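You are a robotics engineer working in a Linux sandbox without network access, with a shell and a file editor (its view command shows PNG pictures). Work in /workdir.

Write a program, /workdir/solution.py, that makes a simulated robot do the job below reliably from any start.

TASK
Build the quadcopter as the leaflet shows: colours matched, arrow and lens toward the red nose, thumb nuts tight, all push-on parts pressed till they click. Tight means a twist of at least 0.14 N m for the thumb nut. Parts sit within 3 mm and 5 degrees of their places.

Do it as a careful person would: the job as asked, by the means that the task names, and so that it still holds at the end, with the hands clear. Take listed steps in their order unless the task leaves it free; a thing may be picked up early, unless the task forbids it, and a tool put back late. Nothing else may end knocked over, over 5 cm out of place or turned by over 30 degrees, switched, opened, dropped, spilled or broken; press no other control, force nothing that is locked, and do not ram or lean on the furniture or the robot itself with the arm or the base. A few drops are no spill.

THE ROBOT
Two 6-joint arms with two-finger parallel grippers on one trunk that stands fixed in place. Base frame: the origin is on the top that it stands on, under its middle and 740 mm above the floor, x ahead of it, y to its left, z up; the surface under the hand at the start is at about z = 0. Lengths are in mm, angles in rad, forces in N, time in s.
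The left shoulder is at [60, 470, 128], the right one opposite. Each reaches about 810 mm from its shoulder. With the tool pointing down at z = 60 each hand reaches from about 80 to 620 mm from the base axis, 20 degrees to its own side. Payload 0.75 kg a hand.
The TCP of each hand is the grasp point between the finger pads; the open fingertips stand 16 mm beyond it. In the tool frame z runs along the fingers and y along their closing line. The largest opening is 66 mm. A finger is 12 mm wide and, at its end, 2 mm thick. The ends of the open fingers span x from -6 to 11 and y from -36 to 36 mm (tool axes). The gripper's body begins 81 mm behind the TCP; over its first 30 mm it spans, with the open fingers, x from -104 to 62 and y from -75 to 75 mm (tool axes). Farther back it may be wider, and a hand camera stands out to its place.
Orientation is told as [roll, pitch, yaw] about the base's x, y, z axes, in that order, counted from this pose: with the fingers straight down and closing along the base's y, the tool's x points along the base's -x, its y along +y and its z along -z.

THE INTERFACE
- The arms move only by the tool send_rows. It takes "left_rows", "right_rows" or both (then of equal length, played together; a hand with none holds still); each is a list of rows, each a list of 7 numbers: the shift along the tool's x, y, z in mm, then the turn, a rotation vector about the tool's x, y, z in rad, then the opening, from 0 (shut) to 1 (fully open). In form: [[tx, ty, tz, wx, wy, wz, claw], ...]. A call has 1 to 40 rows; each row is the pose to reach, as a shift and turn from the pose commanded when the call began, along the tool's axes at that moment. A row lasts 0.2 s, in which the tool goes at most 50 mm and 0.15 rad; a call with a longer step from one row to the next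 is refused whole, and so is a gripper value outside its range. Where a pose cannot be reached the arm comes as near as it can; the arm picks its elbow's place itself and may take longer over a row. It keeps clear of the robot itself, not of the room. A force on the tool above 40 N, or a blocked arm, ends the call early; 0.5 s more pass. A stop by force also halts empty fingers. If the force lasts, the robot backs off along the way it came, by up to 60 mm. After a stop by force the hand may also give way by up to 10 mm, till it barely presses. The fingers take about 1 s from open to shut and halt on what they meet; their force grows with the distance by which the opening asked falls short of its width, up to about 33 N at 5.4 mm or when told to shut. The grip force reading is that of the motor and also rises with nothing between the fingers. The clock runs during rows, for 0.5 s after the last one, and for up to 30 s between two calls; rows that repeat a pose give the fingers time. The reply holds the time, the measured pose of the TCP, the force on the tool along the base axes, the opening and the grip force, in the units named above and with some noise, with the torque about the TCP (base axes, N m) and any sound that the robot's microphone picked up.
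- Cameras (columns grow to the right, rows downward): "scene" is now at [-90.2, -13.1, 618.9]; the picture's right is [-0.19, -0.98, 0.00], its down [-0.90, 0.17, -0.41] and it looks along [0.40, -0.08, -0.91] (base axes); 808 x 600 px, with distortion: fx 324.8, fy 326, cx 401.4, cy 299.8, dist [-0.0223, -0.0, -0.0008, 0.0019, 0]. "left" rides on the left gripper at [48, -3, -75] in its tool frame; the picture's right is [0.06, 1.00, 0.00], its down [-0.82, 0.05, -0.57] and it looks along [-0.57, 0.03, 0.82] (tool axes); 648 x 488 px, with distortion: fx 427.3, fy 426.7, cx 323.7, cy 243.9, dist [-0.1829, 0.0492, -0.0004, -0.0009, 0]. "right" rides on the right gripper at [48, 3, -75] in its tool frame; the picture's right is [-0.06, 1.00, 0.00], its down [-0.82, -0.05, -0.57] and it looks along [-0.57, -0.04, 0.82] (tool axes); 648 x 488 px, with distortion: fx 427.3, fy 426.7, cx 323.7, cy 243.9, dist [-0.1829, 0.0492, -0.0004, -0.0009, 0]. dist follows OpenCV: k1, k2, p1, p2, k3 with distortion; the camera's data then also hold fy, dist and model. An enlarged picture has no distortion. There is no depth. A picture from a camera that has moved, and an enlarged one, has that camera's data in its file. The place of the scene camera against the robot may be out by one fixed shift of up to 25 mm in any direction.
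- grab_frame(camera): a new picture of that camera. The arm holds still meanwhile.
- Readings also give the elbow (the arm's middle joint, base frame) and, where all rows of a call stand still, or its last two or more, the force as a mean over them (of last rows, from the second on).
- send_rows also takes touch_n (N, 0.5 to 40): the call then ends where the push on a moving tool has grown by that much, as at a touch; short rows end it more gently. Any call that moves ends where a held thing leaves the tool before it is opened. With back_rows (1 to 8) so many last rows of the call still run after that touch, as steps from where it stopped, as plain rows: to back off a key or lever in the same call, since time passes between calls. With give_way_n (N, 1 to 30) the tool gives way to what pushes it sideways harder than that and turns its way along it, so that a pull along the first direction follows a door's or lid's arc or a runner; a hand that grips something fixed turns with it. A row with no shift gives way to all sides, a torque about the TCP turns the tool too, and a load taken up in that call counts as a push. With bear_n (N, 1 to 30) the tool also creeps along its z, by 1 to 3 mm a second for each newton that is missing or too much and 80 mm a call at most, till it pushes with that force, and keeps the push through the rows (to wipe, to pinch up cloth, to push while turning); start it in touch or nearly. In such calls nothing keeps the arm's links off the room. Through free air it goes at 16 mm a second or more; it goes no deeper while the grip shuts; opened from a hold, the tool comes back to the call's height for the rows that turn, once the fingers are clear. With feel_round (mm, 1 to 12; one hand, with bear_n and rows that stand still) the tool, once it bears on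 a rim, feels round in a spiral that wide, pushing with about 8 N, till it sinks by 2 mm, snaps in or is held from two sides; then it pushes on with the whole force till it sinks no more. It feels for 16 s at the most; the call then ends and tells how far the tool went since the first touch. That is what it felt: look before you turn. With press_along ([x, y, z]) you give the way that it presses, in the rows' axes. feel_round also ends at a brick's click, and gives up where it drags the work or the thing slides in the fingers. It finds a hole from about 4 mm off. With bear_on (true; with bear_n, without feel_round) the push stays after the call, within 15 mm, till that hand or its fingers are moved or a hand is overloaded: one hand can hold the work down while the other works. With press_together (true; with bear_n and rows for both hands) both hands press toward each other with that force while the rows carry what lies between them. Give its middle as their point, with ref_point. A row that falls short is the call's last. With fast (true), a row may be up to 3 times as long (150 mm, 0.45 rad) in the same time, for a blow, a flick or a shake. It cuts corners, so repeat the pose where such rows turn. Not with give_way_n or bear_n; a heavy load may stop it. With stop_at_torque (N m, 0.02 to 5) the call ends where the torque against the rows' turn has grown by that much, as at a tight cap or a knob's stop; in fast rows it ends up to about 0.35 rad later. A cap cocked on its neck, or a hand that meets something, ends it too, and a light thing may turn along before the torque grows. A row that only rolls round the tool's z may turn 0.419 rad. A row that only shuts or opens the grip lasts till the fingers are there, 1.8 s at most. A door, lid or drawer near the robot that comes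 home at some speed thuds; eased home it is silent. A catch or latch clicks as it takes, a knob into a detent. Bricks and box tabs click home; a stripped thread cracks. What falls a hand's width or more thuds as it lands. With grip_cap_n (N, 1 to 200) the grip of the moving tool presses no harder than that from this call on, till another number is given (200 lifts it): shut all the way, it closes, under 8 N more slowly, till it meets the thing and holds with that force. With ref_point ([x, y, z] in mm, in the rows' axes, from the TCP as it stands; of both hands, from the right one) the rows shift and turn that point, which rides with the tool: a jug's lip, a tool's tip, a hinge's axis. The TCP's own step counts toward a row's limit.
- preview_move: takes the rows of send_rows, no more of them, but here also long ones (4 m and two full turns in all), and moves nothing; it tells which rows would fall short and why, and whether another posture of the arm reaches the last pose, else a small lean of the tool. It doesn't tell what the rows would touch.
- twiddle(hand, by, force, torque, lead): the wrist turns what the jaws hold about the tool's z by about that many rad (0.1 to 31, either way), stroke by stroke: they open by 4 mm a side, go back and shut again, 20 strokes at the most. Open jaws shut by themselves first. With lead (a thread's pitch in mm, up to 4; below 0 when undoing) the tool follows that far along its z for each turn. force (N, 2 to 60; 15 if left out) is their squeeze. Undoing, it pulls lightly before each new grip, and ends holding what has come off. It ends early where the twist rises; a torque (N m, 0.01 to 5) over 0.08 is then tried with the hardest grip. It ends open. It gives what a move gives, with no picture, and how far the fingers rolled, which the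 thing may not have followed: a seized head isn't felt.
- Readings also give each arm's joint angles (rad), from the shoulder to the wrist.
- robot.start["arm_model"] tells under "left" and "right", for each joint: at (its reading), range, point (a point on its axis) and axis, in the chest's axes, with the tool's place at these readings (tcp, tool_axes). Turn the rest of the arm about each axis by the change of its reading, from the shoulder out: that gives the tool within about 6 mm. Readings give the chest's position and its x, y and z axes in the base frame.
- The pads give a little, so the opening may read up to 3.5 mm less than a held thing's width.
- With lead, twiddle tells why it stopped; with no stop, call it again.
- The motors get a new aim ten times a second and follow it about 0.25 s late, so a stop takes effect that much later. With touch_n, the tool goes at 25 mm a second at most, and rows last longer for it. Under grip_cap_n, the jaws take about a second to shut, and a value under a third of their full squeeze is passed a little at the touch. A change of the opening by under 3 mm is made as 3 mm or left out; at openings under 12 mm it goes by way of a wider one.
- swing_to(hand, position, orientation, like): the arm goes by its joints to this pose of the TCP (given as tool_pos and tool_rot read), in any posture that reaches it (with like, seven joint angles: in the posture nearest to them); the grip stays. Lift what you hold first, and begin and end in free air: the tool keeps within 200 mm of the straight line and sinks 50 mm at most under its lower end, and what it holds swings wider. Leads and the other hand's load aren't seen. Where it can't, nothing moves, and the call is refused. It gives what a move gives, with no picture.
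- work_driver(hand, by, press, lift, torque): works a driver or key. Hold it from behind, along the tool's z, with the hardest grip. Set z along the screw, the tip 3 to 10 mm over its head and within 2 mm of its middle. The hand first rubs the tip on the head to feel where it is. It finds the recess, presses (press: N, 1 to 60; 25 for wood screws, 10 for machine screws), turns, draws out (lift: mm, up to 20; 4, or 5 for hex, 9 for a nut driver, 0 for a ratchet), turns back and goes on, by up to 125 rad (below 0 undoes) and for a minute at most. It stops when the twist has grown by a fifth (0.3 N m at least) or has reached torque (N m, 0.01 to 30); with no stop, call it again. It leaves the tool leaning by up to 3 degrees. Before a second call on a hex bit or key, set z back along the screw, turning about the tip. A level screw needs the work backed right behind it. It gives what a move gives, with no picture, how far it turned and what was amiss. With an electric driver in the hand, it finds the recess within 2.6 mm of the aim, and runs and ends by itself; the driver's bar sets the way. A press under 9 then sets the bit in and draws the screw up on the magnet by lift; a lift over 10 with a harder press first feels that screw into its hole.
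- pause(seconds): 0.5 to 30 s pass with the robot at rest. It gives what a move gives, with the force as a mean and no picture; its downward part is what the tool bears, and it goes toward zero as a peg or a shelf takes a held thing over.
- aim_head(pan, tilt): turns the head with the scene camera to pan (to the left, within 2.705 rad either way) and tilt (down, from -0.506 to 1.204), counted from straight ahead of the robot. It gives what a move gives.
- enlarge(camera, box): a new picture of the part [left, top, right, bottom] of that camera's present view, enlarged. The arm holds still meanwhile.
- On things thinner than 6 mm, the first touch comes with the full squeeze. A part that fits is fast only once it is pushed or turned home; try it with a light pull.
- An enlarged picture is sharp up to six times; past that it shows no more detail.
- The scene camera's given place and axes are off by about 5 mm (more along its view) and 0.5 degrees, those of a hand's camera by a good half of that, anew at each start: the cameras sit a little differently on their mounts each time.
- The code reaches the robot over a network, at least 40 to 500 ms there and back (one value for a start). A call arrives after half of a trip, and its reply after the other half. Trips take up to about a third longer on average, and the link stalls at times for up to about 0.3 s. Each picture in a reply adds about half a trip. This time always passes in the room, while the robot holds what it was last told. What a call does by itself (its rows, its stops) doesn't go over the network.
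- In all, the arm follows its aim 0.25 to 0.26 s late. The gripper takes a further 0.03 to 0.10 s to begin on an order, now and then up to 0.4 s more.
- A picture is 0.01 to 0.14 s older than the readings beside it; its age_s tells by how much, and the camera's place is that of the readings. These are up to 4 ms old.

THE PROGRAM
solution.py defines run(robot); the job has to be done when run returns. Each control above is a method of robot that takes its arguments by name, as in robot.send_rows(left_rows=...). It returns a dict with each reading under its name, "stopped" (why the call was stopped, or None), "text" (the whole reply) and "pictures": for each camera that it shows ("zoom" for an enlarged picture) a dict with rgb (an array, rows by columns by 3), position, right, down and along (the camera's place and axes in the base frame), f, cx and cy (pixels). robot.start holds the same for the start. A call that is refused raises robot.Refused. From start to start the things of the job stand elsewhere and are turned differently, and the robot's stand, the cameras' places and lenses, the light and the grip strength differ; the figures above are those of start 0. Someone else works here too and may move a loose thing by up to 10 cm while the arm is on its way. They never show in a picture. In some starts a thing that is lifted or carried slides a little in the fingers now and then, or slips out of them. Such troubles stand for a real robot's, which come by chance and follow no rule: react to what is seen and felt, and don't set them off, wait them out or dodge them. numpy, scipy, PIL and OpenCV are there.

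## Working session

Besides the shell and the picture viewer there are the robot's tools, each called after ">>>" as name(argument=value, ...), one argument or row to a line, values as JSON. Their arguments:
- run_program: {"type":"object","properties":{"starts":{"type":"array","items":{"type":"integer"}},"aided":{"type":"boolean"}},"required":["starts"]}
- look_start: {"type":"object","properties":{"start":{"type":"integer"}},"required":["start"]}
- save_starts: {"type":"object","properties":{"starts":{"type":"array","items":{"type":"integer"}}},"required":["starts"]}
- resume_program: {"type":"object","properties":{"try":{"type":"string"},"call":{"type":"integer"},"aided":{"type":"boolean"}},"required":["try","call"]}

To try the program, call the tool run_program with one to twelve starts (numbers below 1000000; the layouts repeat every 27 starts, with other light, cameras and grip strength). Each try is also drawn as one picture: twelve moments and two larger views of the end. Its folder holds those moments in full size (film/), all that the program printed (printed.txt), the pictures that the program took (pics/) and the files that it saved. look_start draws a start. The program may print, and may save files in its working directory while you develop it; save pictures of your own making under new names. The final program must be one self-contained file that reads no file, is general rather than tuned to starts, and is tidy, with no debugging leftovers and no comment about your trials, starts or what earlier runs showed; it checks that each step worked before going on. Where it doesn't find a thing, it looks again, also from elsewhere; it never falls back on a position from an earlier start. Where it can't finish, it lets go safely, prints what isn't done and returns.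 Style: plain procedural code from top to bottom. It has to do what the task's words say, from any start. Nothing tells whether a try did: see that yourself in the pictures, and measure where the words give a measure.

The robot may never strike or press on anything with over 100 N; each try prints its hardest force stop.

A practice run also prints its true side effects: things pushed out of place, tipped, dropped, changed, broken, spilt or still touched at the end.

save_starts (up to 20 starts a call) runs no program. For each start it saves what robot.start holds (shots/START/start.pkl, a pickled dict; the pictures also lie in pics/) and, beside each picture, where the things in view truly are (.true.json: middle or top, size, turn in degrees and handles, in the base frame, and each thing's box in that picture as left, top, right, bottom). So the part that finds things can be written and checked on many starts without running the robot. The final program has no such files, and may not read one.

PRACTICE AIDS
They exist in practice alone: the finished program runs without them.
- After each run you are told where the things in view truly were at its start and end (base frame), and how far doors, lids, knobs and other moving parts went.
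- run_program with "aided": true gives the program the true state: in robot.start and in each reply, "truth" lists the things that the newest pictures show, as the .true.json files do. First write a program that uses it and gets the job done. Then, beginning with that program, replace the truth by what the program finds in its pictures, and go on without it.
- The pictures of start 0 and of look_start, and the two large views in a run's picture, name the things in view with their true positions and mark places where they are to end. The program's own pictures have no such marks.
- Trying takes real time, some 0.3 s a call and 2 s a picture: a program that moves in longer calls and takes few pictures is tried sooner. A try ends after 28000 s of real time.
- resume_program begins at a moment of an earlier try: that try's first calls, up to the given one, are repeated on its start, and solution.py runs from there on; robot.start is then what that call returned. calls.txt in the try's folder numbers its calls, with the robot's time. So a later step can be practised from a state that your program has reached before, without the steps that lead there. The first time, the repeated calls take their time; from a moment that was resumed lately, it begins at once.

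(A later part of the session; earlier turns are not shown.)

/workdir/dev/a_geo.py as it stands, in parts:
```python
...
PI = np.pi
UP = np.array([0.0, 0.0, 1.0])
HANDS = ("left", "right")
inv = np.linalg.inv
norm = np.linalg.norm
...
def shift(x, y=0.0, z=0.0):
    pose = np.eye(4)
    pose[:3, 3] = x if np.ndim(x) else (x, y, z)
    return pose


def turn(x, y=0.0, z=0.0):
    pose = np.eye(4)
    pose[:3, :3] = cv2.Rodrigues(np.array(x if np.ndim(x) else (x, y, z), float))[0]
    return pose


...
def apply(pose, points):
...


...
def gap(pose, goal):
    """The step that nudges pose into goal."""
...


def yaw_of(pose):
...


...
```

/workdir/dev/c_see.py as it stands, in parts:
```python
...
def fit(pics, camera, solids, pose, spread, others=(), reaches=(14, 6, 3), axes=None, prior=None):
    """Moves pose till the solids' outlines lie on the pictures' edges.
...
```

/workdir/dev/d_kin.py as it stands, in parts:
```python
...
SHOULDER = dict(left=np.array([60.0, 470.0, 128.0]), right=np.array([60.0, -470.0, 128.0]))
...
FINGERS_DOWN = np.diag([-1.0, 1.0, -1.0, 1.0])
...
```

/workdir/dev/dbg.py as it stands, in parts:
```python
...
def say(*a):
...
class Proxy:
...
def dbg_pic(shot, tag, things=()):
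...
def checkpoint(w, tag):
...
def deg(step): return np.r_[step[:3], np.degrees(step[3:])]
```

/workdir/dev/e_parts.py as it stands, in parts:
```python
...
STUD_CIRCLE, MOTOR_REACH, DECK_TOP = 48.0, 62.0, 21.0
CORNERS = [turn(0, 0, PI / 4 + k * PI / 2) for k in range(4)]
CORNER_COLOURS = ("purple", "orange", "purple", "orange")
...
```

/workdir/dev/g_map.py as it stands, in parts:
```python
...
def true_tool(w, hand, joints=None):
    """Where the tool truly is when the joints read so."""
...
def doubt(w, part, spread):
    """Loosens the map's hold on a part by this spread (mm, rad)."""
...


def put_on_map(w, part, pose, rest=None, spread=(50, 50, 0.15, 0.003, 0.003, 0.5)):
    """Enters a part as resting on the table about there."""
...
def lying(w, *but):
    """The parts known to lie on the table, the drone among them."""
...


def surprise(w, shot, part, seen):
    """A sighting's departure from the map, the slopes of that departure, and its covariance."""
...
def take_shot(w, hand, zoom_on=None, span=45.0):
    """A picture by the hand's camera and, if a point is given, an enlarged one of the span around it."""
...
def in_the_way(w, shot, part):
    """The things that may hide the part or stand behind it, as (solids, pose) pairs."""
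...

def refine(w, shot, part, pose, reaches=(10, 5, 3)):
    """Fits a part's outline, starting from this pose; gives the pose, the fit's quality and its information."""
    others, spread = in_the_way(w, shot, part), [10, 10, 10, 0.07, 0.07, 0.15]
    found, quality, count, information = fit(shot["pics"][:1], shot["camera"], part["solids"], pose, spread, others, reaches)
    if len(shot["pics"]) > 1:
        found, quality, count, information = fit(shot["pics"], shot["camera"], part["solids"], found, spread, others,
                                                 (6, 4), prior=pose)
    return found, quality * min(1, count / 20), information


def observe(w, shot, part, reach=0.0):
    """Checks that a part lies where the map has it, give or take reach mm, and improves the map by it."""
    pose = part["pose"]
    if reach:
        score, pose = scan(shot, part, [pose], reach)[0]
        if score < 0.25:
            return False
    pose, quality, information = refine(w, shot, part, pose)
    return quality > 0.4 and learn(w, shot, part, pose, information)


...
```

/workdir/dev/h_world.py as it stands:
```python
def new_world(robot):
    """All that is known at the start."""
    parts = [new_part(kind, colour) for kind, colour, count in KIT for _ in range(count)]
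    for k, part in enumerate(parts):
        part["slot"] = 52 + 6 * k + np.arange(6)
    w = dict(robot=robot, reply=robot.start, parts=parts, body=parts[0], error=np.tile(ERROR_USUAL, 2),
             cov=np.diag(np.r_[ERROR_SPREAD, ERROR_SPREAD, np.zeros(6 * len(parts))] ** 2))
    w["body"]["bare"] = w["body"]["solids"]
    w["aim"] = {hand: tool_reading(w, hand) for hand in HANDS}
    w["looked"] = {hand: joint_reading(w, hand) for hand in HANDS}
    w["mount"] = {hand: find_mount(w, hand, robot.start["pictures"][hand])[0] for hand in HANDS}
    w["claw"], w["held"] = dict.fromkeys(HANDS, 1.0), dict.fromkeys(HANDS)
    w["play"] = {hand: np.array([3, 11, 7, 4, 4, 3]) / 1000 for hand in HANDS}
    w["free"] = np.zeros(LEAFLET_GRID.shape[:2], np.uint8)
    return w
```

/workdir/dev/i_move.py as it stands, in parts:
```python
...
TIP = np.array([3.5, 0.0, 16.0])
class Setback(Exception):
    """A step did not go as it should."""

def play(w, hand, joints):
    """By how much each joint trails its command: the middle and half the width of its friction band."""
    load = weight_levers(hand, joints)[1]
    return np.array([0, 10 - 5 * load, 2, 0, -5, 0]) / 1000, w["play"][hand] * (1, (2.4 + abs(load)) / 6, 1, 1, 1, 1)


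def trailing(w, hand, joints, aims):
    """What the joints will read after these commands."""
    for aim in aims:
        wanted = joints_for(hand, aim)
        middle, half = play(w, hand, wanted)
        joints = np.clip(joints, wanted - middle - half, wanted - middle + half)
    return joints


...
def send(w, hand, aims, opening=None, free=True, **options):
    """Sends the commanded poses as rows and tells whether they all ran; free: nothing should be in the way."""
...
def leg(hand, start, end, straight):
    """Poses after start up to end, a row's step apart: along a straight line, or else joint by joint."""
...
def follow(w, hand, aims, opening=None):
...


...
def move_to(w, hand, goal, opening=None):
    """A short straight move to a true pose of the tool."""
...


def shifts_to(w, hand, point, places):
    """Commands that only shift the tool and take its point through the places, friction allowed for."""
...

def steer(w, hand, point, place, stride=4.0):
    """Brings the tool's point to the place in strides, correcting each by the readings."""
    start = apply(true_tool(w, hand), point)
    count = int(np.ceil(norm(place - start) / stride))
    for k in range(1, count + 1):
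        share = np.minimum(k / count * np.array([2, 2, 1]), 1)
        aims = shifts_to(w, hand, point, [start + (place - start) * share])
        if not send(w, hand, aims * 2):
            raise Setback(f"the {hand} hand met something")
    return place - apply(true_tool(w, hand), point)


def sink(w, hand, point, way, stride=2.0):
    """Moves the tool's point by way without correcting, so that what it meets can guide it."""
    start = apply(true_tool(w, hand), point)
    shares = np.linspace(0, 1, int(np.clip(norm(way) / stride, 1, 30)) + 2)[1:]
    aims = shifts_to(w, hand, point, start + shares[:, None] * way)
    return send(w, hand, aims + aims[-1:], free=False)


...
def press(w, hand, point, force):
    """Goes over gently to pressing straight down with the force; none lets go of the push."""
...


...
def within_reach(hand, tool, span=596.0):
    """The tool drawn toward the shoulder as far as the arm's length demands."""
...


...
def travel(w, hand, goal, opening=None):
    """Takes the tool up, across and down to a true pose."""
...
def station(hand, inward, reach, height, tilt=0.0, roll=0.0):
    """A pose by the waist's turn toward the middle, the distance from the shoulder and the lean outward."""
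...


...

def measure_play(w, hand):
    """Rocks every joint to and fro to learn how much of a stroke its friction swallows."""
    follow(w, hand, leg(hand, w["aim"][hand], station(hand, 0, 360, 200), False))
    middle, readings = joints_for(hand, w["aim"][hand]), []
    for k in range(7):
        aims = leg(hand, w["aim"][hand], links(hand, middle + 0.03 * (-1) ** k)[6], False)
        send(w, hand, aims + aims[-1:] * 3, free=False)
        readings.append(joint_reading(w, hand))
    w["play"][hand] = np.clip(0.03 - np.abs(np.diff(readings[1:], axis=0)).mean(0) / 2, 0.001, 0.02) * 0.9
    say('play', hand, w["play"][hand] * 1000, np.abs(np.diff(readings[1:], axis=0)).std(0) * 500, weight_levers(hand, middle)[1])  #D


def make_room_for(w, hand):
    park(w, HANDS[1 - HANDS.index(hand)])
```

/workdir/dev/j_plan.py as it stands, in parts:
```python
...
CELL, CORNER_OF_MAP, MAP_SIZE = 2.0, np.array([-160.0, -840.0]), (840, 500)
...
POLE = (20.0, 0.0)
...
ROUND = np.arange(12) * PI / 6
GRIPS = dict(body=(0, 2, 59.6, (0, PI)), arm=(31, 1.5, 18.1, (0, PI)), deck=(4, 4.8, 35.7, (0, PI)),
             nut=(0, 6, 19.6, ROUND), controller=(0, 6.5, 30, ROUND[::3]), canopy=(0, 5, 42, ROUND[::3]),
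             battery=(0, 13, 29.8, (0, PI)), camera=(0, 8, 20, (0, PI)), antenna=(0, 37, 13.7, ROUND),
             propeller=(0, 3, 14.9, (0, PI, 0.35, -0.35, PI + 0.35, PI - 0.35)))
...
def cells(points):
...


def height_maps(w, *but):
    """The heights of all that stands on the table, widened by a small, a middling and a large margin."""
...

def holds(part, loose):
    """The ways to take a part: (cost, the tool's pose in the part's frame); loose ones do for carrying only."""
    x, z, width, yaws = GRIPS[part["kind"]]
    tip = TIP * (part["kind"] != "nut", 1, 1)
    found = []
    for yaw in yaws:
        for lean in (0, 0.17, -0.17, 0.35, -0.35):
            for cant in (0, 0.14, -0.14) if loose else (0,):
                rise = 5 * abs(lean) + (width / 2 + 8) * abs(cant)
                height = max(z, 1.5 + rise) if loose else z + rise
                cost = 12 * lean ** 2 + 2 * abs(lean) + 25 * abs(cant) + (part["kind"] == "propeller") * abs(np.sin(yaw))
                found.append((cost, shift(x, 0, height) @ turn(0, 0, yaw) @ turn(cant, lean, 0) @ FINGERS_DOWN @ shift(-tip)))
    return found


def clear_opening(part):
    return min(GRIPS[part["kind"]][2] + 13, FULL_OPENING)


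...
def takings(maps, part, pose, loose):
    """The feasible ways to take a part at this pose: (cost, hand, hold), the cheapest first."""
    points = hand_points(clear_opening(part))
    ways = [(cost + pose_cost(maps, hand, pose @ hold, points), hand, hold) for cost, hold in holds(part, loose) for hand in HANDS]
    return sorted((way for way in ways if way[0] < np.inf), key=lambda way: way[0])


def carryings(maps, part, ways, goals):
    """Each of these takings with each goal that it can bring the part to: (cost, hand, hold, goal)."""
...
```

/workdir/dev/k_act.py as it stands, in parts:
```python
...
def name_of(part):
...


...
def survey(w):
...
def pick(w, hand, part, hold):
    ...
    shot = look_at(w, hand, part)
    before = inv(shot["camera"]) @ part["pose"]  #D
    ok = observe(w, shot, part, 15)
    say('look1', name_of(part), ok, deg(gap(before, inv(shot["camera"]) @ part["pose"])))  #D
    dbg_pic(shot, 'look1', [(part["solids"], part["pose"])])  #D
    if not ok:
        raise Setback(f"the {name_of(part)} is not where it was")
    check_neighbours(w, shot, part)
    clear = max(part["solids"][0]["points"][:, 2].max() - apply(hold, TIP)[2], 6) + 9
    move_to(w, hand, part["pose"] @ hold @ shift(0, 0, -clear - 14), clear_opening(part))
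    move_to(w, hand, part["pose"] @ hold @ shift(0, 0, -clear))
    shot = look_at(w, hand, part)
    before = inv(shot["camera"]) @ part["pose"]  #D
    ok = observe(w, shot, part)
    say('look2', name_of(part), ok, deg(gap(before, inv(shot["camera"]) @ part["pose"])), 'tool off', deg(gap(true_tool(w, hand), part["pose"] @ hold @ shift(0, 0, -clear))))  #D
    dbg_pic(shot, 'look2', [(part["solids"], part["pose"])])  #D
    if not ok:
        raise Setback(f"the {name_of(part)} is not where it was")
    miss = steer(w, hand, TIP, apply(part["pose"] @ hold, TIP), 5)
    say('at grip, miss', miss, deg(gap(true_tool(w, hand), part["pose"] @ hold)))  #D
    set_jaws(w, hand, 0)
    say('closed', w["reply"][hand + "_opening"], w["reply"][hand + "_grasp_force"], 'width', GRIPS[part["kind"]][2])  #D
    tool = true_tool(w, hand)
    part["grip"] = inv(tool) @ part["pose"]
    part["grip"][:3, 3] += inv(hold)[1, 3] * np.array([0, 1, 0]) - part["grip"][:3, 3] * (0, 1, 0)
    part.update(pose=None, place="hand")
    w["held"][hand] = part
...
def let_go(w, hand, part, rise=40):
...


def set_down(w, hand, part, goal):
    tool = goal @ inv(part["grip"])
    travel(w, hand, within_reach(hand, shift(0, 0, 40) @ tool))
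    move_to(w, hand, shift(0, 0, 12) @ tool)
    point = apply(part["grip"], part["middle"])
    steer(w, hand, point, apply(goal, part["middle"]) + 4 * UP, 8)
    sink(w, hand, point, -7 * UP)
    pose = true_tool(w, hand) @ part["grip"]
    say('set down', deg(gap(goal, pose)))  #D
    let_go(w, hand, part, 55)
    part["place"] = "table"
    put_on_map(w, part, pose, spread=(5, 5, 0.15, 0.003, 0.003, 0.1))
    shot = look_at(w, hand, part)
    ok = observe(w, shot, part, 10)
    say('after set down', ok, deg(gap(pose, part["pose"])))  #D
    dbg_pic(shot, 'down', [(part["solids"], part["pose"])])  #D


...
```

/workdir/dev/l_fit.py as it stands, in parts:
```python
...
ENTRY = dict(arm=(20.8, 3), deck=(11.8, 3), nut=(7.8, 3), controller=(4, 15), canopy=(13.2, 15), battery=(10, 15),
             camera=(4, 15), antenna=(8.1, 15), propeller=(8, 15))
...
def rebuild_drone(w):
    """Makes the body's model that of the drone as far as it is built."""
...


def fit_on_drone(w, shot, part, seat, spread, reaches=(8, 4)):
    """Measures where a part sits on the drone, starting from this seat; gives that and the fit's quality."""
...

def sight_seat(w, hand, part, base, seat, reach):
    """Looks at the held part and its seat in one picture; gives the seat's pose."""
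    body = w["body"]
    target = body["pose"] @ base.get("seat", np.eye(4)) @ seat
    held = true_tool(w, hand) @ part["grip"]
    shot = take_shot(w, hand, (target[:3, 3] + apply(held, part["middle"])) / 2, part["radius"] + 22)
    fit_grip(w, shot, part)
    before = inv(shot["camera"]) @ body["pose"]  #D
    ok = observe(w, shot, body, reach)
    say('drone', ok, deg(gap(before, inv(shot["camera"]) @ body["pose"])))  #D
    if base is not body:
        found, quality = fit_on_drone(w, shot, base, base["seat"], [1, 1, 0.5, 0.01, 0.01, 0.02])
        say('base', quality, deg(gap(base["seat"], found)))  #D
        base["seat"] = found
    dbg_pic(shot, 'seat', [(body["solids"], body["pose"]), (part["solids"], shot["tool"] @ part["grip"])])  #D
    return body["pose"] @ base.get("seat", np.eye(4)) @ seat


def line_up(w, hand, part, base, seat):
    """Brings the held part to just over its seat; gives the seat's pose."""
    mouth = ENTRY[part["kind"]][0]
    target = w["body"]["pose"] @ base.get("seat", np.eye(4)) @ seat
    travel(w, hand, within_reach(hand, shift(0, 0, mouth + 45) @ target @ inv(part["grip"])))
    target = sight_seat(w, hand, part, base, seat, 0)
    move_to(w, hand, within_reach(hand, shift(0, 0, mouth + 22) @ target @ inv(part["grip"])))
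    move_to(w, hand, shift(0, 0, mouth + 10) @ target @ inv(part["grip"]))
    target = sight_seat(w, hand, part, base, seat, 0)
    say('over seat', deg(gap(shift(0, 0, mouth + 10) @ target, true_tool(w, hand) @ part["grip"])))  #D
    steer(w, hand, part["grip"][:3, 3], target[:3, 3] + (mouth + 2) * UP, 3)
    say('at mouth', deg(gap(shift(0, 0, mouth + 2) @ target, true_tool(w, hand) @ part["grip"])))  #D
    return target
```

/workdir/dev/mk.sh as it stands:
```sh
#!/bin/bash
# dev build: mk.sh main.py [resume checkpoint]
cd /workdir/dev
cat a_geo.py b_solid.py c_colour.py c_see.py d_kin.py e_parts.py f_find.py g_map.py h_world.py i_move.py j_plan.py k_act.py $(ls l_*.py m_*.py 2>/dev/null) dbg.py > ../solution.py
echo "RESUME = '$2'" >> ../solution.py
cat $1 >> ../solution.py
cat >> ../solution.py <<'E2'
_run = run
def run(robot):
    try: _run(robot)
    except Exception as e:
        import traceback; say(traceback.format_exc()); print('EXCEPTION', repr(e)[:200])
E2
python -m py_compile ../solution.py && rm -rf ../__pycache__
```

```bash
cd /workdir/dev; python - <<'EOF'
s=open('i_move.py').read()
a=s.index('def measure_play'); b=s.index('def make_room_for')
s=s[:a]+s[b:]
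s=s.replace('''w["play"][hand] * (1, (2.4 + abs(load)) / 6, 1, 1, 1, 1)''','''np.array([1.6, 4 + 1.65 * abs(load), 6, 3, 3.5, 1.6]) / 1000''')
s=s.replace("def trailing(w, hand,","def trailing(hand,").replace("trailing(w, hand,","trailing(hand,").replace("play(w, hand,","play(hand,")
a=s.index('def steer('); b=s.index('def sink(')
s=s[:a]+'''def step_to(w, hand, point, place, free=True):
    """One small step of the tool's point toward a place; gives what is left of the way."""
    if not send(w, hand, shifts_to(w, hand, point, [place]) * 2, free=free):
        raise Setback(f"the {hand} hand met something")
    return place - apply(true_tool(w, hand), point)


def steer(w, hand, point, place, tolerance, stride=4.0):
    """Brings the tool's point to the place in strides, and then sideways to within the tolerance."""
    start = apply(true_tool(w, hand), point)
    count = int(np.ceil(norm(place - start) / stride + 0.01))
    for k in range(1, count + 8):
        miss = step_to(w, hand, point, start + (place - start) * np.minimum(k / count * np.array([1.5, 1.5, 1]), 1))
        if k >= count and norm(miss * (1, 1, 0.4)) < tolerance * (1 + 0.1 * (k - count)):
            break
    return miss


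'''+s[b:]
open('i_move.py','w').write(s)
s=open('h_world.py').read()
s=s.replace('''    w["play"] = {hand: np.array([3, 11, 7, 4, 4, 3]) / 1000 for hand in HANDS}\n''','')
open('h_world.py','w').write(s)

s=open('g_map.py').read()
s=s.replace('''def refine(w, shot, part, pose, reaches=(10, 5, 3)):
    """Fits a part's outline, starting from this pose; gives the pose, the fit's quality and its information."""
    others, spread = in_the_way(w, shot, part), [10, 10, 10, 0.07, 0.07, 0.15]
    found, quality, count, information = fit(shot["pics"][:1], shot["camera"], part["solids"], pose, spread, others, reaches)
''','''def refine(w, shot, part, pose, spread=(10, 10, 10, 0.07, 0.07, 0.15)):
    """Fits a part's outline, starting from this pose; gives the pose, the fit's quality and its information."""
    others = in_the_way(w, shot, part)
    found, quality, count, information = fit(shot["pics"][:1], shot["camera"], part["solids"], pose, spread, others, (10, 5, 3))
''')
s=s.replace('''    pose, quality, information = refine(w, shot, part, pose)
    return quality''','''    spread = np.hypot(3 * np.sqrt(np.diag(surprise(w, shot, part, pose)[2])), [2 + reach / 3] * 3 + [0.02] * 3)
    pose, quality, information = refine(w, shot, part, pose, spread)
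    say('  observe', name_of(part), quality, deg(gap(part["pose"], pose)))  #D
    return quality''')
open('g_map.py','w').write(s)

s=open('j_plan.py').read()
s=s.replace("arm=(31, 1.5,","arm=(14.5, 1.5,")
a=s.index('def holds('); b=s.index('def clear_opening')
s=s[:a]+'''def is_upright(pose):
    return pose[2, 2] > 0.9


def holds(part, pose, loose):
    """The ways to take a part: (cost, the tool's pose in the part's frame); loose ones do for carrying only."""
    x, z, width, yaws = GRIPS[part["kind"]]
    tip = TIP * (part["kind"] != "nut", 1, 1)
    found = []
    if not is_upright(pose):
        for lean in (-0.92, -0.79, -0.66):
            for yaw in (0, PI):
                found.append((abs(lean + 0.79), shift(x, 0, 41) @ turn(0, lean, 0) @ turn(0, 0, yaw) @ FINGERS_DOWN @ shift(-tip + 2 * UP)))
        return found
    for yaw in yaws:
        for lean in (0, 0.17, -0.17, 0.35, -0.35):
            for cant in (0, 0.14, -0.14) if loose else (0,):
                rise = 5 * abs(lean) + (width / 2 + 8) * abs(cant)
                height = max(z, 1.5 + rise) if loose else z + rise
                cost = 12 * lean ** 2 + 2 * abs(lean) + 25 * abs(cant) + (part["kind"] == "propeller") * abs(np.sin(yaw))
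                found.append((cost, shift(x, 0, height) @ turn(0, 0, yaw) @ turn(cant, lean, 0) @ FINGERS_DOWN @ shift(-tip)))
    return found


'''+s[b:]
s=s.replace("holds(part, loose) for hand","holds(part, pose, loose) for hand")
s+='''def direct_plans(maps, part, pose, goals):
    """The ways to bring a part from this pose straight to one of its seats; maps: with and without the drone."""
    if not is_upright(pose):
        return []
    return carryings(maps[1], part, takings(maps[0], part, pose, False)[:16], goals)


def stretch(hand, places):
    """A rough cost of working at these places."""
    reach = norm(np.asarray(places)[..., :2] - SHOULDER[hand][:2], axis=-1)
    return (np.maximum(reach - 470, 0) / 60) ** 2 + (np.maximum(250 - reach, 0) / 40) ** 2


def footprint(site, points):
    """How far the points on the table lie outside the finished drone at this site."""
    x, y = np.abs(apply(inv(site), points)[..., :2]).T
    along = np.clip((x + y) / 2, 0, 78)
    return np.minimum(np.hypot(x - along, y - along) - 14, np.hypot(np.maximum(x - 72, 0), y) - 26)


def on_site(site, part):
    return footprint(site, apply(part["pose"], np.vstack([s["points"][::3] for s in part["solids"]]))).min() < 20


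def site_cost(site):
    """How awkward the drone is to work on there."""
    motors = np.array([apply(site @ corner, (STUD_CIRCLE + MOTOR_REACH, 0, 0)) for corner in CORNERS])
    studs = (motors + site[:3, 3]) / 2
    trays = apply(site, [(-85, 0, 0), (-48, 0, 0), (0, 0, 0), (47, 0, 0)])
    places = np.vstack([motors, studs, trays])
    near_pole = np.maximum(135 - norm(places[:, :2] - POLE, axis=1), 0) / 15
    either = np.minimum(*(stretch(hand, places) for hand in HANDS))
    return (near_pole ** 2).sum() + either.sum() + 0.25 * sum(stretch(hand, places).sum() for hand in HANDS)


def choose_sites(w):
    """Places to build the drone, the best first: in reach of both hands and with little to clear away."""
    sites = [w["body"]["pose"]] + [shift(x, y) @ turn(0, 0, yaw) for x in range(190, 261, 14) for y in range(-45, 46, 15)
                                   for yaw in np.arange(24) * PI / 12]
    costs = np.array([site_cost(site) for site in sites]) - 1.5 * (np.arange(len(sites)) == 0)
    fair = [k for k in np.argsort(costs)[:200]]
    fair.sort(key=lambda k: costs[k] + 1.2 * sum(on_site(sites[k], part) for part in lying(w, w["body"])))
    return [sites[k] for k in fair]


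def free_spots(w, maps, part, hands, goal):
    """A few roomy spots on the table from which the part can go on to its goal."""
    spots = np.mgrid[110:470:20, -480:481:20, 0:1].reshape(3, -1).T.astype(float)
    col, row = cells(spots).T
    room = cv2.distanceTransform((maps[0] == 0).astype(np.uint8), cv2.DIST_L2, 3)[row, col] * CELL
    room = np.minimum(room, footprint(w["site"], spots) - 8) - min(part["radius"], 60)
    cost = (np.min([stretch(hand, spots) for hand in hands], 0) + np.maximum(45 - room, 0) ** 2 / 300
            + np.min([stretch(hand, spots) + stretch(hand, goal[:3, 3]) for hand in HANDS], 0)
            + norm(spots - part["pose"][:3, 3], axis=1) / 600 + np.where(room < 10, np.inf, 0))
    chosen = []
    while len(chosen) < 4 and cost.min() < np.inf:
        chosen.append(spots[cost.argmin()])
        cost[norm(spots - chosen[-1], axis=1) < 50] = np.inf
    return chosen


def relay_plans(w, maps, part, goals):
    """The ways to lay a part down upright elsewhere, with what the rest of its way would cost added."""
    ways, plans = takings(maps[0], part, part["pose"], True)[:10], []
    for spot in free_spots(w, maps[0], part, {hand for _, hand, _ in ways}, goals[0]) if ways else []:
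        rest = part["upright"] if part["kind"] != "antenna" else np.eye(4)
        for yaw in np.arange(8) * PI / 4:
            pose = shift(spot) @ turn(0, 0, yaw) @ rest
            first = carryings(maps[0], part, ways, [pose])
            second = direct_plans(maps, part, pose, goals) if first else []
            if second:
                plans.append((first[0][0] + second[0][0], *first[0][1:]))
    return sorted(plans, key=lambda plan: plan[0])


'''
open('j_plan.py','w').write(s)

s=open('k_act.py').read()
s=s.replace("apply(part[\"pose\"] @ hold, TIP), 5)","apply(part[\"pose\"] @ hold, TIP), 0.9, 5)")
s=s.replace('''    clear = max(part["solids"][0]["points"][:, 2].max() - apply(hold, TIP)[2], 6) + 9
''','''    clear = 8 + min(16 - apply(inv(hold), part["solids"][0]["points"])[:, 2].min(), 22) if is_upright(part["pose"]) else 22
''')
s=s.replace("+ 4 * UP, 8)","+ 4 * UP, 3, 8)")
s=s.replace("put_on_map(w, part, pose, spread=","put_on_map(w, part, pose, goal @ np.eye(4) if 0 else shift(-goal[:3, 3] * (1, 1, 0)) @ goal, spread=")
s=s.replace("goal @ np.eye(4) if 0 else ","")
open('k_act.py','w').write(s)

s=open('l_fit.py').read()
a=s.index('def line_up(')
s=s[:a]+'''def line_up(w, hand, part, base, seat):
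    """Brings the held part to just over its seat; gives the seat's pose."""
    mouth, body = ENTRY[part["kind"]][0], w["body"]
    tool = body["pose"] @ base.get("seat", np.eye(4)) @ seat @ inv(part["grip"])
    over = shift((body["pose"][:3, 3] - tool[:3, 3]) * (0.7, 0.7, 0) + (mouth + 60) * UP) @ tool
    travel(w, hand, within_reach(hand, over, 585))
    target = sight_seat(w, hand, part, base, seat, 0, True)
    move_to(w, hand, within_reach(hand, shift(0, 0, mouth + 30) @ target @ inv(part["grip"])))
    move_to(w, hand, shift(0, 0, mouth + 11) @ target @ inv(part["grip"]))
    target = sight_seat(w, hand, part, base, seat, 0)
    say('over seat', deg(gap(shift(0, 0, mouth + 11) @ target, true_tool(w, hand) @ part["grip"])))  #D
    steer(w, hand, part["grip"][:3, 3], target[:3, 3] + (mouth + 2.5) * UP, 0.5, 3)
    say('at mouth', deg(gap(shift(0, 0, mouth + 2.5) @ target, true_tool(w, hand) @ part["grip"])))  #D
    return target


def lower(w, hand, part, target):
    """Lowers the part step by step till it is held up; gives its height over the seat."""
    wanted = ENTRY[part["kind"]][0] + 2.5
    while True:
        wanted -= 2
        lag = -step_to(w, hand, part["grip"][:3, 3], target[:3, 3] + wanted * UP, free=False)[2]
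        say('   lower', wanted, deg(gap(target, true_tool(w, hand) @ part["grip"])))  #D
        if lag > 3.5 or wanted < -3:
            return wanted + lag


'''
s=s.replace("def sight_seat(w, hand, part, base, seat, reach):","def sight_seat(w, hand, part, base, seat, reach, wide=False):")
s=s.replace("shot = take_shot(w, hand, (target[:3, 3] + apply(held, part[\"middle\"])) / 2, part[\"radius\"] + 22)","shot = take_shot(w, hand, None if wide else (target[:3, 3] + apply(held, part[\"middle\"])) / 2, part[\"radius\"] + 22)")
open('l_fit.py','w').write(s)
EOF
cat > xlib.py <<'EOF'
def seats_of(w, kind, k=None):
    body = w['body']; P = lambda kd: [p for p in w['parts'] if p['kind'] == kd]
    deck = P('deck')[0]
    if kind == 'arm': return body, [CORNERS[k] @ shift(48, 0, 8)]
    if kind == 'deck': return body, [shift(0, 0, 17)]
    if kind == 'nut': return body, [CORNERS[k] @ shift(48, 0, 21) @ turn(0, 0, a) for a in ROUND]
    if kind == 'propeller': return [p for p in P('arm') if p.get('corner') == k][0], [shift(62, 0, 28.2) @ turn(0, 0, a) for a in ROUND]
    x = dict(controller=0, canopy=0, battery=-48, camera=47, antenna=-85)[kind]
    turns = dict(canopy=ROUND[::3], battery=(0, PI), antenna=ROUND).get(kind, (0,))
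    return deck, [shift(x, 0, 4) @ turn(0, 0, a) for a in turns]
def both_maps(w, part): return height_maps(w, part), height_maps(w, part, w['body'])
def relay(w, part, goals):
    t = time.time(); plans = relay_plans(w, both_maps(w, part), part, goals)
    say('===== relay', name_of(part), [(round(float(c), 1), h, g[:2, 3].round().tolist()) for c, h, _, g in plans[:2]], round(time.time() - t))
    c, h, hold, goal = plans[0]
    pick(w, h, part, hold); set_down(w, h, part, goal); checkpoint(w, 'relay')
def prepare(w):
    body = w['body']; t = time.time(); sites = choose_sites(w); w['site'] = sites[0]
    say('site', w['site'][:2, 3], np.degrees(yaw_of(w['site'])), site_cost(w['site']), round(time.time() - t))
    for part in lying(w, body):
        if on_site(w['site'], part): relay(w, part, [shift(0, 0, 20) @ w['site'] @ turn(0, 0, a) for a in ROUND[::3]])
    if norm(w['site'] - body['pose']) > 5:
        maps = height_maps(w, body)
        c, h, hold, goal = carryings(maps, body, takings(maps, body, body['pose'], True), [w['site']])[0]
        pick(w, h, body, hold); set_down(w, h, body, goal)
    checkpoint(w, 'prepared')
def do(w, kind, k=None, push=None, stay=False):
    body = w['body']; base, seats = seats_of(w, kind, k)
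    B = body['pose'] @ base.get('seat', np.eye(4)); goals = [B @ s for s in seats]
    options = []
    for part in w['parts']:
        if part['kind'] == kind and part['place'] == 'table' and (kind not in ('arm', 'propeller') or part['colour'] == CORNER_COLOURS[k]):
            if not is_upright(part['pose']): relay(w, part, goals)
            options += [(*p, part) for p in direct_plans(both_maps(w, part), part, part['pose'], goals)[:1]]
    c, h, hold, goal, part = min(options, key=lambda o: o[0])
    say('=====', name_of(part), round(c, 1), h, 'lean', np.degrees(np.arccos(-hold[2, 2])))
    seat = inv(B) @ goal; part['corner'] = k
    pick(w, h, part, hold)
    target = line_up(w, h, part, base, seat)
    checkpoint(w, 'mouth')
    if stay: return h, target, seat
    def off(): return deg(gap(target, true_tool(w, h) @ part['grip']))
    say('lowered to', lower(w, h, part, target))
    for f in push or (ENTRY[kind][1],):
        press(w, h, TIP, f); say('pressed', f, off(), w['reply'][h + '_wrist_force'])
    press(w, h, TIP, 0); say('released', off())
    let_go(w, h, part, 45)
    check(w, h, part, base, seat)
def check(w, h, part, base, seat):
    body = w['body']
    part.update(place='drone', seat=base.get('seat', np.eye(4)) @ seat); rebuild_drone(w)
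    shot = take_shot(w, h, apply(body['pose'] @ part['seat'], part['middle']), part['radius'] + 14)
    doubt(w, body, [1.5, 1.5, 0, 0, 0, .02]); ok = observe(w, shot, body)
    found, q = fit_on_drone(w, shot, part, part['seat'], [3, 3, 3, .05, .05, .05])
    say('CHECK', name_of(part), ok, 'q', q, 'off seat', deg(gap(part['seat'], found)))
    part['seat'] = found; rebuild_drone(w)
    dbg_pic(shot, 'check', [(body['solids'], body['pose'])])
    checkpoint(w, 'done')
EOF
cat xlib.py > x7.py; cat >> x7.py <<'EOF'
def run(robot):
    robot = Proxy(robot)
    w = new_world(robot)
    for h in HANDS: follow(w, h, leg(h, w['aim'][h], station(h, 0, 280, 260), False))
    survey(w); checkpoint(w, 'survey')
    prepare(w)
    for k in range(4): do(w, 'arm', k)
    do(w, 'deck')
EOF
./mk.sh x7.py
```

```text
(no output)
```

>>> run_program(
  starts=[0],
  aided=true,
)

```text
start 0: the program ran to its end; ended at 506 s after 341 calls; force stops 0; side effects: none; picture: runs/023_start0/film.png
truly, at the start (base frame, mm): drone body middle [252.0, -108.0, 15.0], turned -107.0 degrees; motor arm middle [131.0, 43.0, 19.0], turned 54.0 degrees; motor arm middle [169.0, 251.0, 19.0], turned 90.0 degrees; motor arm middle [221.0, 121.0, 19.0], turned 78.0 degrees; motor arm middle [259.0, 291.0, 19.0], turned 104.0 degrees; top deck middle [370.0, 213.0, 7.0], turned -177.0 degrees; flight controller middle [220.0, -245.0, 7.0], turned -118.0 degrees; canopy middle [383.0, -108.0, 12.0], turned -154.0 degrees; battery pack middle [219.0, -314.0, 13.0], turned -58.0 degrees; drone camera middle [157.0, -335.0, 11.0], turned 19.0 degrees; antenna middle [221.0, 6.0, 8.0], turned -30.0 degrees; propeller middle [274.0, -598.0, 9.0], turned 107.0 degrees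; propeller middle [237.0, -451.0, 9.0], turned 145.0 degrees; propeller middle [331.0, -520.0, 9.0], turned -78.0 degrees; propeller middle [383.0, -410.0, 9.0], turned -158.0 degrees; thumb nut middle [315.0, -226.0, 7.0], turned 107.0 degrees
truly, at the end (base frame, mm): drone body middle [193.0, 0.0, 15.0], turned -91.0 degrees; motor arm middle [154.0, 58.0, 22.0], turned 134.0 degrees; motor arm middle [268.0, 57.0, 24.0], turned 43.0 degrees; motor arm middle [267.0, -57.0, 22.0], turned -45.0 degrees; motor arm middle [152.0, -56.0, 22.0], turned -138.0 degrees; top deck middle [227.0, -1.0, 27.0], turned -91.0 degrees; flight controller middle [220.0, -245.0, 7.0], turned -118.0 degrees; canopy middle [383.0, -108.0, 12.0], turned -154.0 degrees; battery pack middle [219.0, -314.0, 13.0], turned -58.0 degrees; drone camera middle [157.0, -335.0, 11.0], turned 19.0 degrees; antenna middle [353.0, -301.0, 23.0], turned 91.0 degrees; propeller middle [274.0, -598.0, 9.0], turned 107.0 degrees; propeller middle [237.0, -451.0, 9.0], turned 145.0 degrees; propeller middle [331.0, -520.0, 9.0], turned -78.0 degrees; propeller middle [383.0, -410.0, 9.0], turned -158.0 degrees; thumb nut middle [315.0, -226.0, 7.0], turned 107.0 degrees
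```

```bash
cd /workdir/runs; d=$(ls -d */ | tail -1); grep -v "observe\|look1\|look2\|  lower\|off nominal\|^\[[0-9]*\] drone" $d/dbg.txt | cut -c1-200
```

```text
[30] CHECKPOINT survey cpu 10 real 28
[30] site [204.   0.] 180.0 6.09 0
[30] ===== relay orange arm [(1.4, 'left', [298.0, 400.0]), (1.4, 'left', [307.0, 377.0])] 0
[45] at grip, miss [-0.18  0.6  -0.38] [-0.2   0.55 -0.36  0.2  -0.1   0.01]
[46] closed 16.8 32.6 width 18.1
[49] grip orange arm q 0.72 492 change [-0.51 -0.02 -0.02  0.19 -0.27  0.05]
[54] set down [ 0.17  0.1   0.96 -0.21 -0.38 -0.14]
[59] after set down True [-0.16  0.36 -0.95  0.15  0.34 -0.09]
[59] CHECKPOINT relay cpu 11 real 48
[59] ===== relay antenna [(0.1, 'right', [350.0, -300.0]), (0.1, 'right', [430.0, -480.0])] 1
[73] at grip, miss [ 0.1  -0.32  0.75] [ 0.1  -0.28  0.76 -0.12 -0.02  0.05]
[74] closed 12.6 32.9 width 13.7
[77] grip antenna q 0.96 160 change [ 0.62  0.57 -0.5  -0.11  0.21 -0.64]
[83] set down [ 0.15  0.44  0.31 -0.22 -0.25 -0.1 ]
[88] after set down True [-0.04  0.   -0.31  0.21  0.21  0.12]
[88] CHECKPOINT relay cpu 12 real 68
[98] at grip, miss [0.14 0.32 0.83] [ 0.1   0.3   0.82  0.15 -0.19 -0.3 ]
[99] closed 59.1 33.0 width 59.6
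[102] grip body q 0.82 1465 change [-0.06 -0.03 -0.12  0.11  0.08  0.06]
[107] set down [ 1.38  0.65  0.35  0.38 -0.21  0.09]
[112] after set down True [ 0.2  -0.27 -0.37 -0.34  0.24  0.06]
[112] CHECKPOINT prepared cpu 13 real 82
[112] ===== purple arm 0.0 left lean 0.0
[125] at grip, miss [ 0.32 -0.21  0.1 ] [ 0.25 -0.24  0.1   0.1  -0.19 -0.13]
[126] closed 16.8 33.8 width 18.1
[129] grip purple arm q 0.8 425 change [ 0.34  0.06 -0.01 -0.07 -0.16  0.02]
[132] grip purple arm q 0.7 220 change [-0.33 -0.15  0.35  1.16 -0.33 -0.34]
[136] grip purple arm q 0.8 402 change [ 0.07  0.02 -0.25 -1.87  0.03  0.74]
[136] over seat [-0.2  -0.6   1.6   1.02  1.44 -0.84]
[142] at mouth [-0.    0.07 -0.21  1.7   1.65 -0.75]
[142] CHECKPOINT mouth cpu 14 real 103
[146] lowered to 19.21
[147] pressed 3 [ 0.46 -2.41 19.19  0.97  1.49 -0.65] [-0.5, 0.4, 7.6]
[148] released [ 0.32 -2.12 19.42  1.06  1.41 -0.82]
[153] CHECK purple arm True q 0.79 off seat [-1.22 -0.53 -1.54 -0.53  1.01 -2.03]
[153] CHECKPOINT done cpu 14 real 110
[153] ===== orange arm 0.6 left lean 0.0
[164] at grip, miss [-0.8  -0.21 -0.14] [-0.84 -0.33 -0.12  0.43 -0.16 -0.17]
[165] closed 16.8 32.6 width 18.1
[168] grip orange arm q 0.73 518 change [-0.38  0.01  0.28  0.08 -0.48 -0.14]
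[171] grip orange arm q 0.65 277 change [-0.05  0.08  0.32 -0.29 -0.18 -0.06]
[175] grip orange arm q 0.66 501 change [-0.02  0.01 -0.06 -0.06  0.03  0.01]
[175] over seat [-1.58 -1.07 -0.1  -0.17  0.03 -0.09]
[182] at mouth [ 0.17 -0.28 -0.35  0.24  0.2  -0.22]
[182] CHECKPOINT mouth cpu 14 real 126
[196] lowered to -0.59
[197] pressed 3 [ 0.01 -0.21 -0.57 -0.05  0.35 -0.2 ] [-2.8, 6.4, 3.2]
[198] released [ 0.34 -0.7   1.12 -0.05  0.35 -0.3 ]
[203] CHECK orange arm True q 0.82 off seat [ 0.13  0.09 -0.69  0.05  0.06  0.11]
[203] CHECKPOINT done cpu 15 real 139
[203] ===== purple arm 0.0 left lean 0.0
[214] at grip, miss [ 0.15 -0.38 -0.37] [ 0.06 -0.39 -0.37  0.01 -0.29 -0.1 ]
[215] closed 16.8 33.2 width 18.1
[218] grip purple arm q 0.85 406 change [ 0.24  0.22 -0.04 -0.16  0.02 -0.73]
[220] grip purple arm q 0.8 194 change [-0.13  0.4   0.1  -0.27 -0.14 -0.2 ]
[224] grip purple arm q 0.83 386 change [-0.2  -0.33  0.01  1.05 -0.28 -0.1 ]
[224] over seat [-1.19 -0.69  2.19  0.5   0.77  0.14]
[228] at mouth [-0.16 -0.38  0.49  0.45  0.76 -0.01]
[228] CHECKPOINT mouth cpu 15 real 154
[240] lowered to 3.31
[241] pressed 3 [ 0.56 -0.49  3.31  0.14  0.71 -0.49] [2.5, -8.5, 10.6]
[242] released [ 0.42 -0.37  3.72  0.1   0.75 -0.66]
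[247] CHECK purple arm False q 0.75 off seat [-0.17  0.22  3.7   5.53  2.04 -3.17]
[247] CHECKPOINT done cpu 15 real 169
[247] ===== orange arm 0.0 left lean 0.0
[259] at grip, miss [-0.3   0.29  0.09] [-0.33  0.33  0.1  -0.1  -0.11  0.4 ]
[260] closed 16.8 32.8 width 18.1
[263] grip orange arm q 0.76 518 change [ 0.11 -0.04 -0.06 -0.05 -0.03  0.27]
[266] grip orange arm q 0.72 270 change [-0.04  0.12  0.4  -0.16 -0.38  0.1 ]
[270] grip orange arm q 0.73 474 change [-0.06  0.04  0.09 -0.16 -0.08  0.  ]
[270] over seat [-0.64 -0.81  1.   -0.1   0.37 -0.28]
[274] at mouth [ 0.32  0.24  0.22 -0.07  0.34 -0.2 ]
[274] CHECKPOINT mouth cpu 16 real 184
[288] lowered to -0.62
[289] pressed 3 [-0.12 -0.59 -0.61 -0.34  0.39 -0.23] [-0.4, -1.9, 8.3]
[290] released [-0.21 -0.5  -0.5  -0.3   0.35 -0.29]
[295] CHECK orange arm True q 0.87 off seat [ 0.19  0.24 -0.31 -0.15  0.05 -0.32]
[295] CHECKPOINT done cpu 16 real 197
[295] ===== deck 0.0 left lean 0.0
[308] at grip, miss [-0.16  0.62  0.54] [-0.24  0.74  0.51 -0.43 -0.35 -0.18]
[309] closed 34.7 33.1 width 35.7
[312] grip deck q 0.45 1207 change [ 1.01  0.11 -0.37 -0.36  0.33  0.11]
[316] grip deck q 0.37 624 change [ 0.05 -0.7   0.46 -3.11  0.56 -0.35]
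[320] grip deck q 0.38 1210 change [-0.08  0.35 -0.09 -0.18 -0.18 -0.53]
[320] over seat [-0.49 -1.4   1.67 -0.17  0.15  0.55]
[325] at mouth [ 0.13 -0.31  0.39 -0.56  0.47  0.41]
[325] CHECKPOINT mouth cpu 17 real 222
[334] lowered to 1.67
[335] pressed 3 [ 0.26 -1.    1.77 -0.92  0.38  0.48] [1.1, -6.2, 11.1]
[336] released [ 0.08 -0.24  2.19 -0.68  0.38  0.25]
[341] CHECK deck True q 0.56 off seat [-0.29  0.45  2.44 -3.47  0.54 -0.4 ]
[341] CHECKPOINT done cpu 17 real 237
```

```bash
cd /workdir; ls; ls dev; wc -l dev/*.py; cat dev/mk.sh
```

```text
dev
pics
runs
shots
solution.py
start0
a_geo.py
b_solid.py
ba.pkl
ba.py
c_colour.py
c_see.py
cal.pkl
cal1.py
cal2.py
cal3.py
d_kin.py
dbg.py
det1.py
det2.py
e1.py
e2.py
e3.py
e4.py
e5.py
e6.py
e7.py
e_parts.py
f_find.py
fing.py
fr.py
fr2.py
fr3.py
g_map.py
h_world.py
i_move.py
ini.py
j_plan.py
k_act.py
kin1.py
l_fit.py
lay.py
lf.py
mk.sh
mont.py
off.py
pm.py
poses.pkl
rep.py
stats.py
sv1.py
sv2.py
v.py
x0.py
x1.py
x2.py
x3.py
x4.py
x5.py
x6.py
x7.py
xlib.py
    64 dev/a_geo.py
    39 dev/b_solid.py
    64 dev/ba.py
    36 dev/c_colour.py
   152 dev/c_see.py
    42 dev/cal1.py
    31 dev/cal2.py
    18 dev/cal3.py
    49 dev/d_kin.py
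    40 dev/dbg.py
    17 dev/det1.py
    17 dev/det2.py
    30 dev/e1.py
    43 dev/e2.py
    14 dev/e3.py
    32 dev/e4.py
    22 dev/e5.py
    32 dev/e6.py
    28 dev/e7.py
   117 dev/e_parts.py
   118 dev/f_find.py
    63 dev/fing.py
    12 dev/fr.py
     8 dev/fr2.py
     4 dev/fr3.py
   233 dev/g_map.py
    16 dev/h_world.py
   198 dev/i_move.py
    66 dev/ini.py
   194 dev/j_plan.py
   118 dev/k_act.py
    16 dev/kin1.py
    73 dev/l_fit.py
    19 dev/lay.py
    16 dev/lf.py
     9 dev/mont.py
    31 dev/off.py
    73 dev/pm.py
    20 dev/rep.py
    12 dev/stats.py
    30 dev/sv1.py
    11 dev/sv2.py
    13 dev/v.py
    32 dev/x0.py
    18 dev/x1.py
    47 dev/x2.py
    21 dev/x3.py
    18 dev/x4.py
    47 dev/x5.py
    20 dev/x6.py
    66 dev/x7.py
    58 dev/xlib.py
  2567 total
#!/bin/bash
# dev build: mk.sh main.py [resume checkpoint]
cd /workdir/dev
cat a_geo.py b_solid.py c_colour.py c_see.py d_kin.py e_parts.py f_find.py g_map.py h_world.py i_move.py j_plan.py k_act.py $(ls l_*.py m_*.py 2>/dev/null) dbg.py > ../solution.py
echo "RESUME = '$2'" >> ../solution.py
cat $1 >> ../solution.py
cat >> ../solution.py <<'E2'
_run = run
def run(robot):
    try: _run(robot)
    except Exception as e:
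        import traceback; say(traceback.format_exc()); print('EXCEPTION', repr(e)[:200])
E2
python -m py_compile ../solution.py && rm -rf ../__pycache__
```

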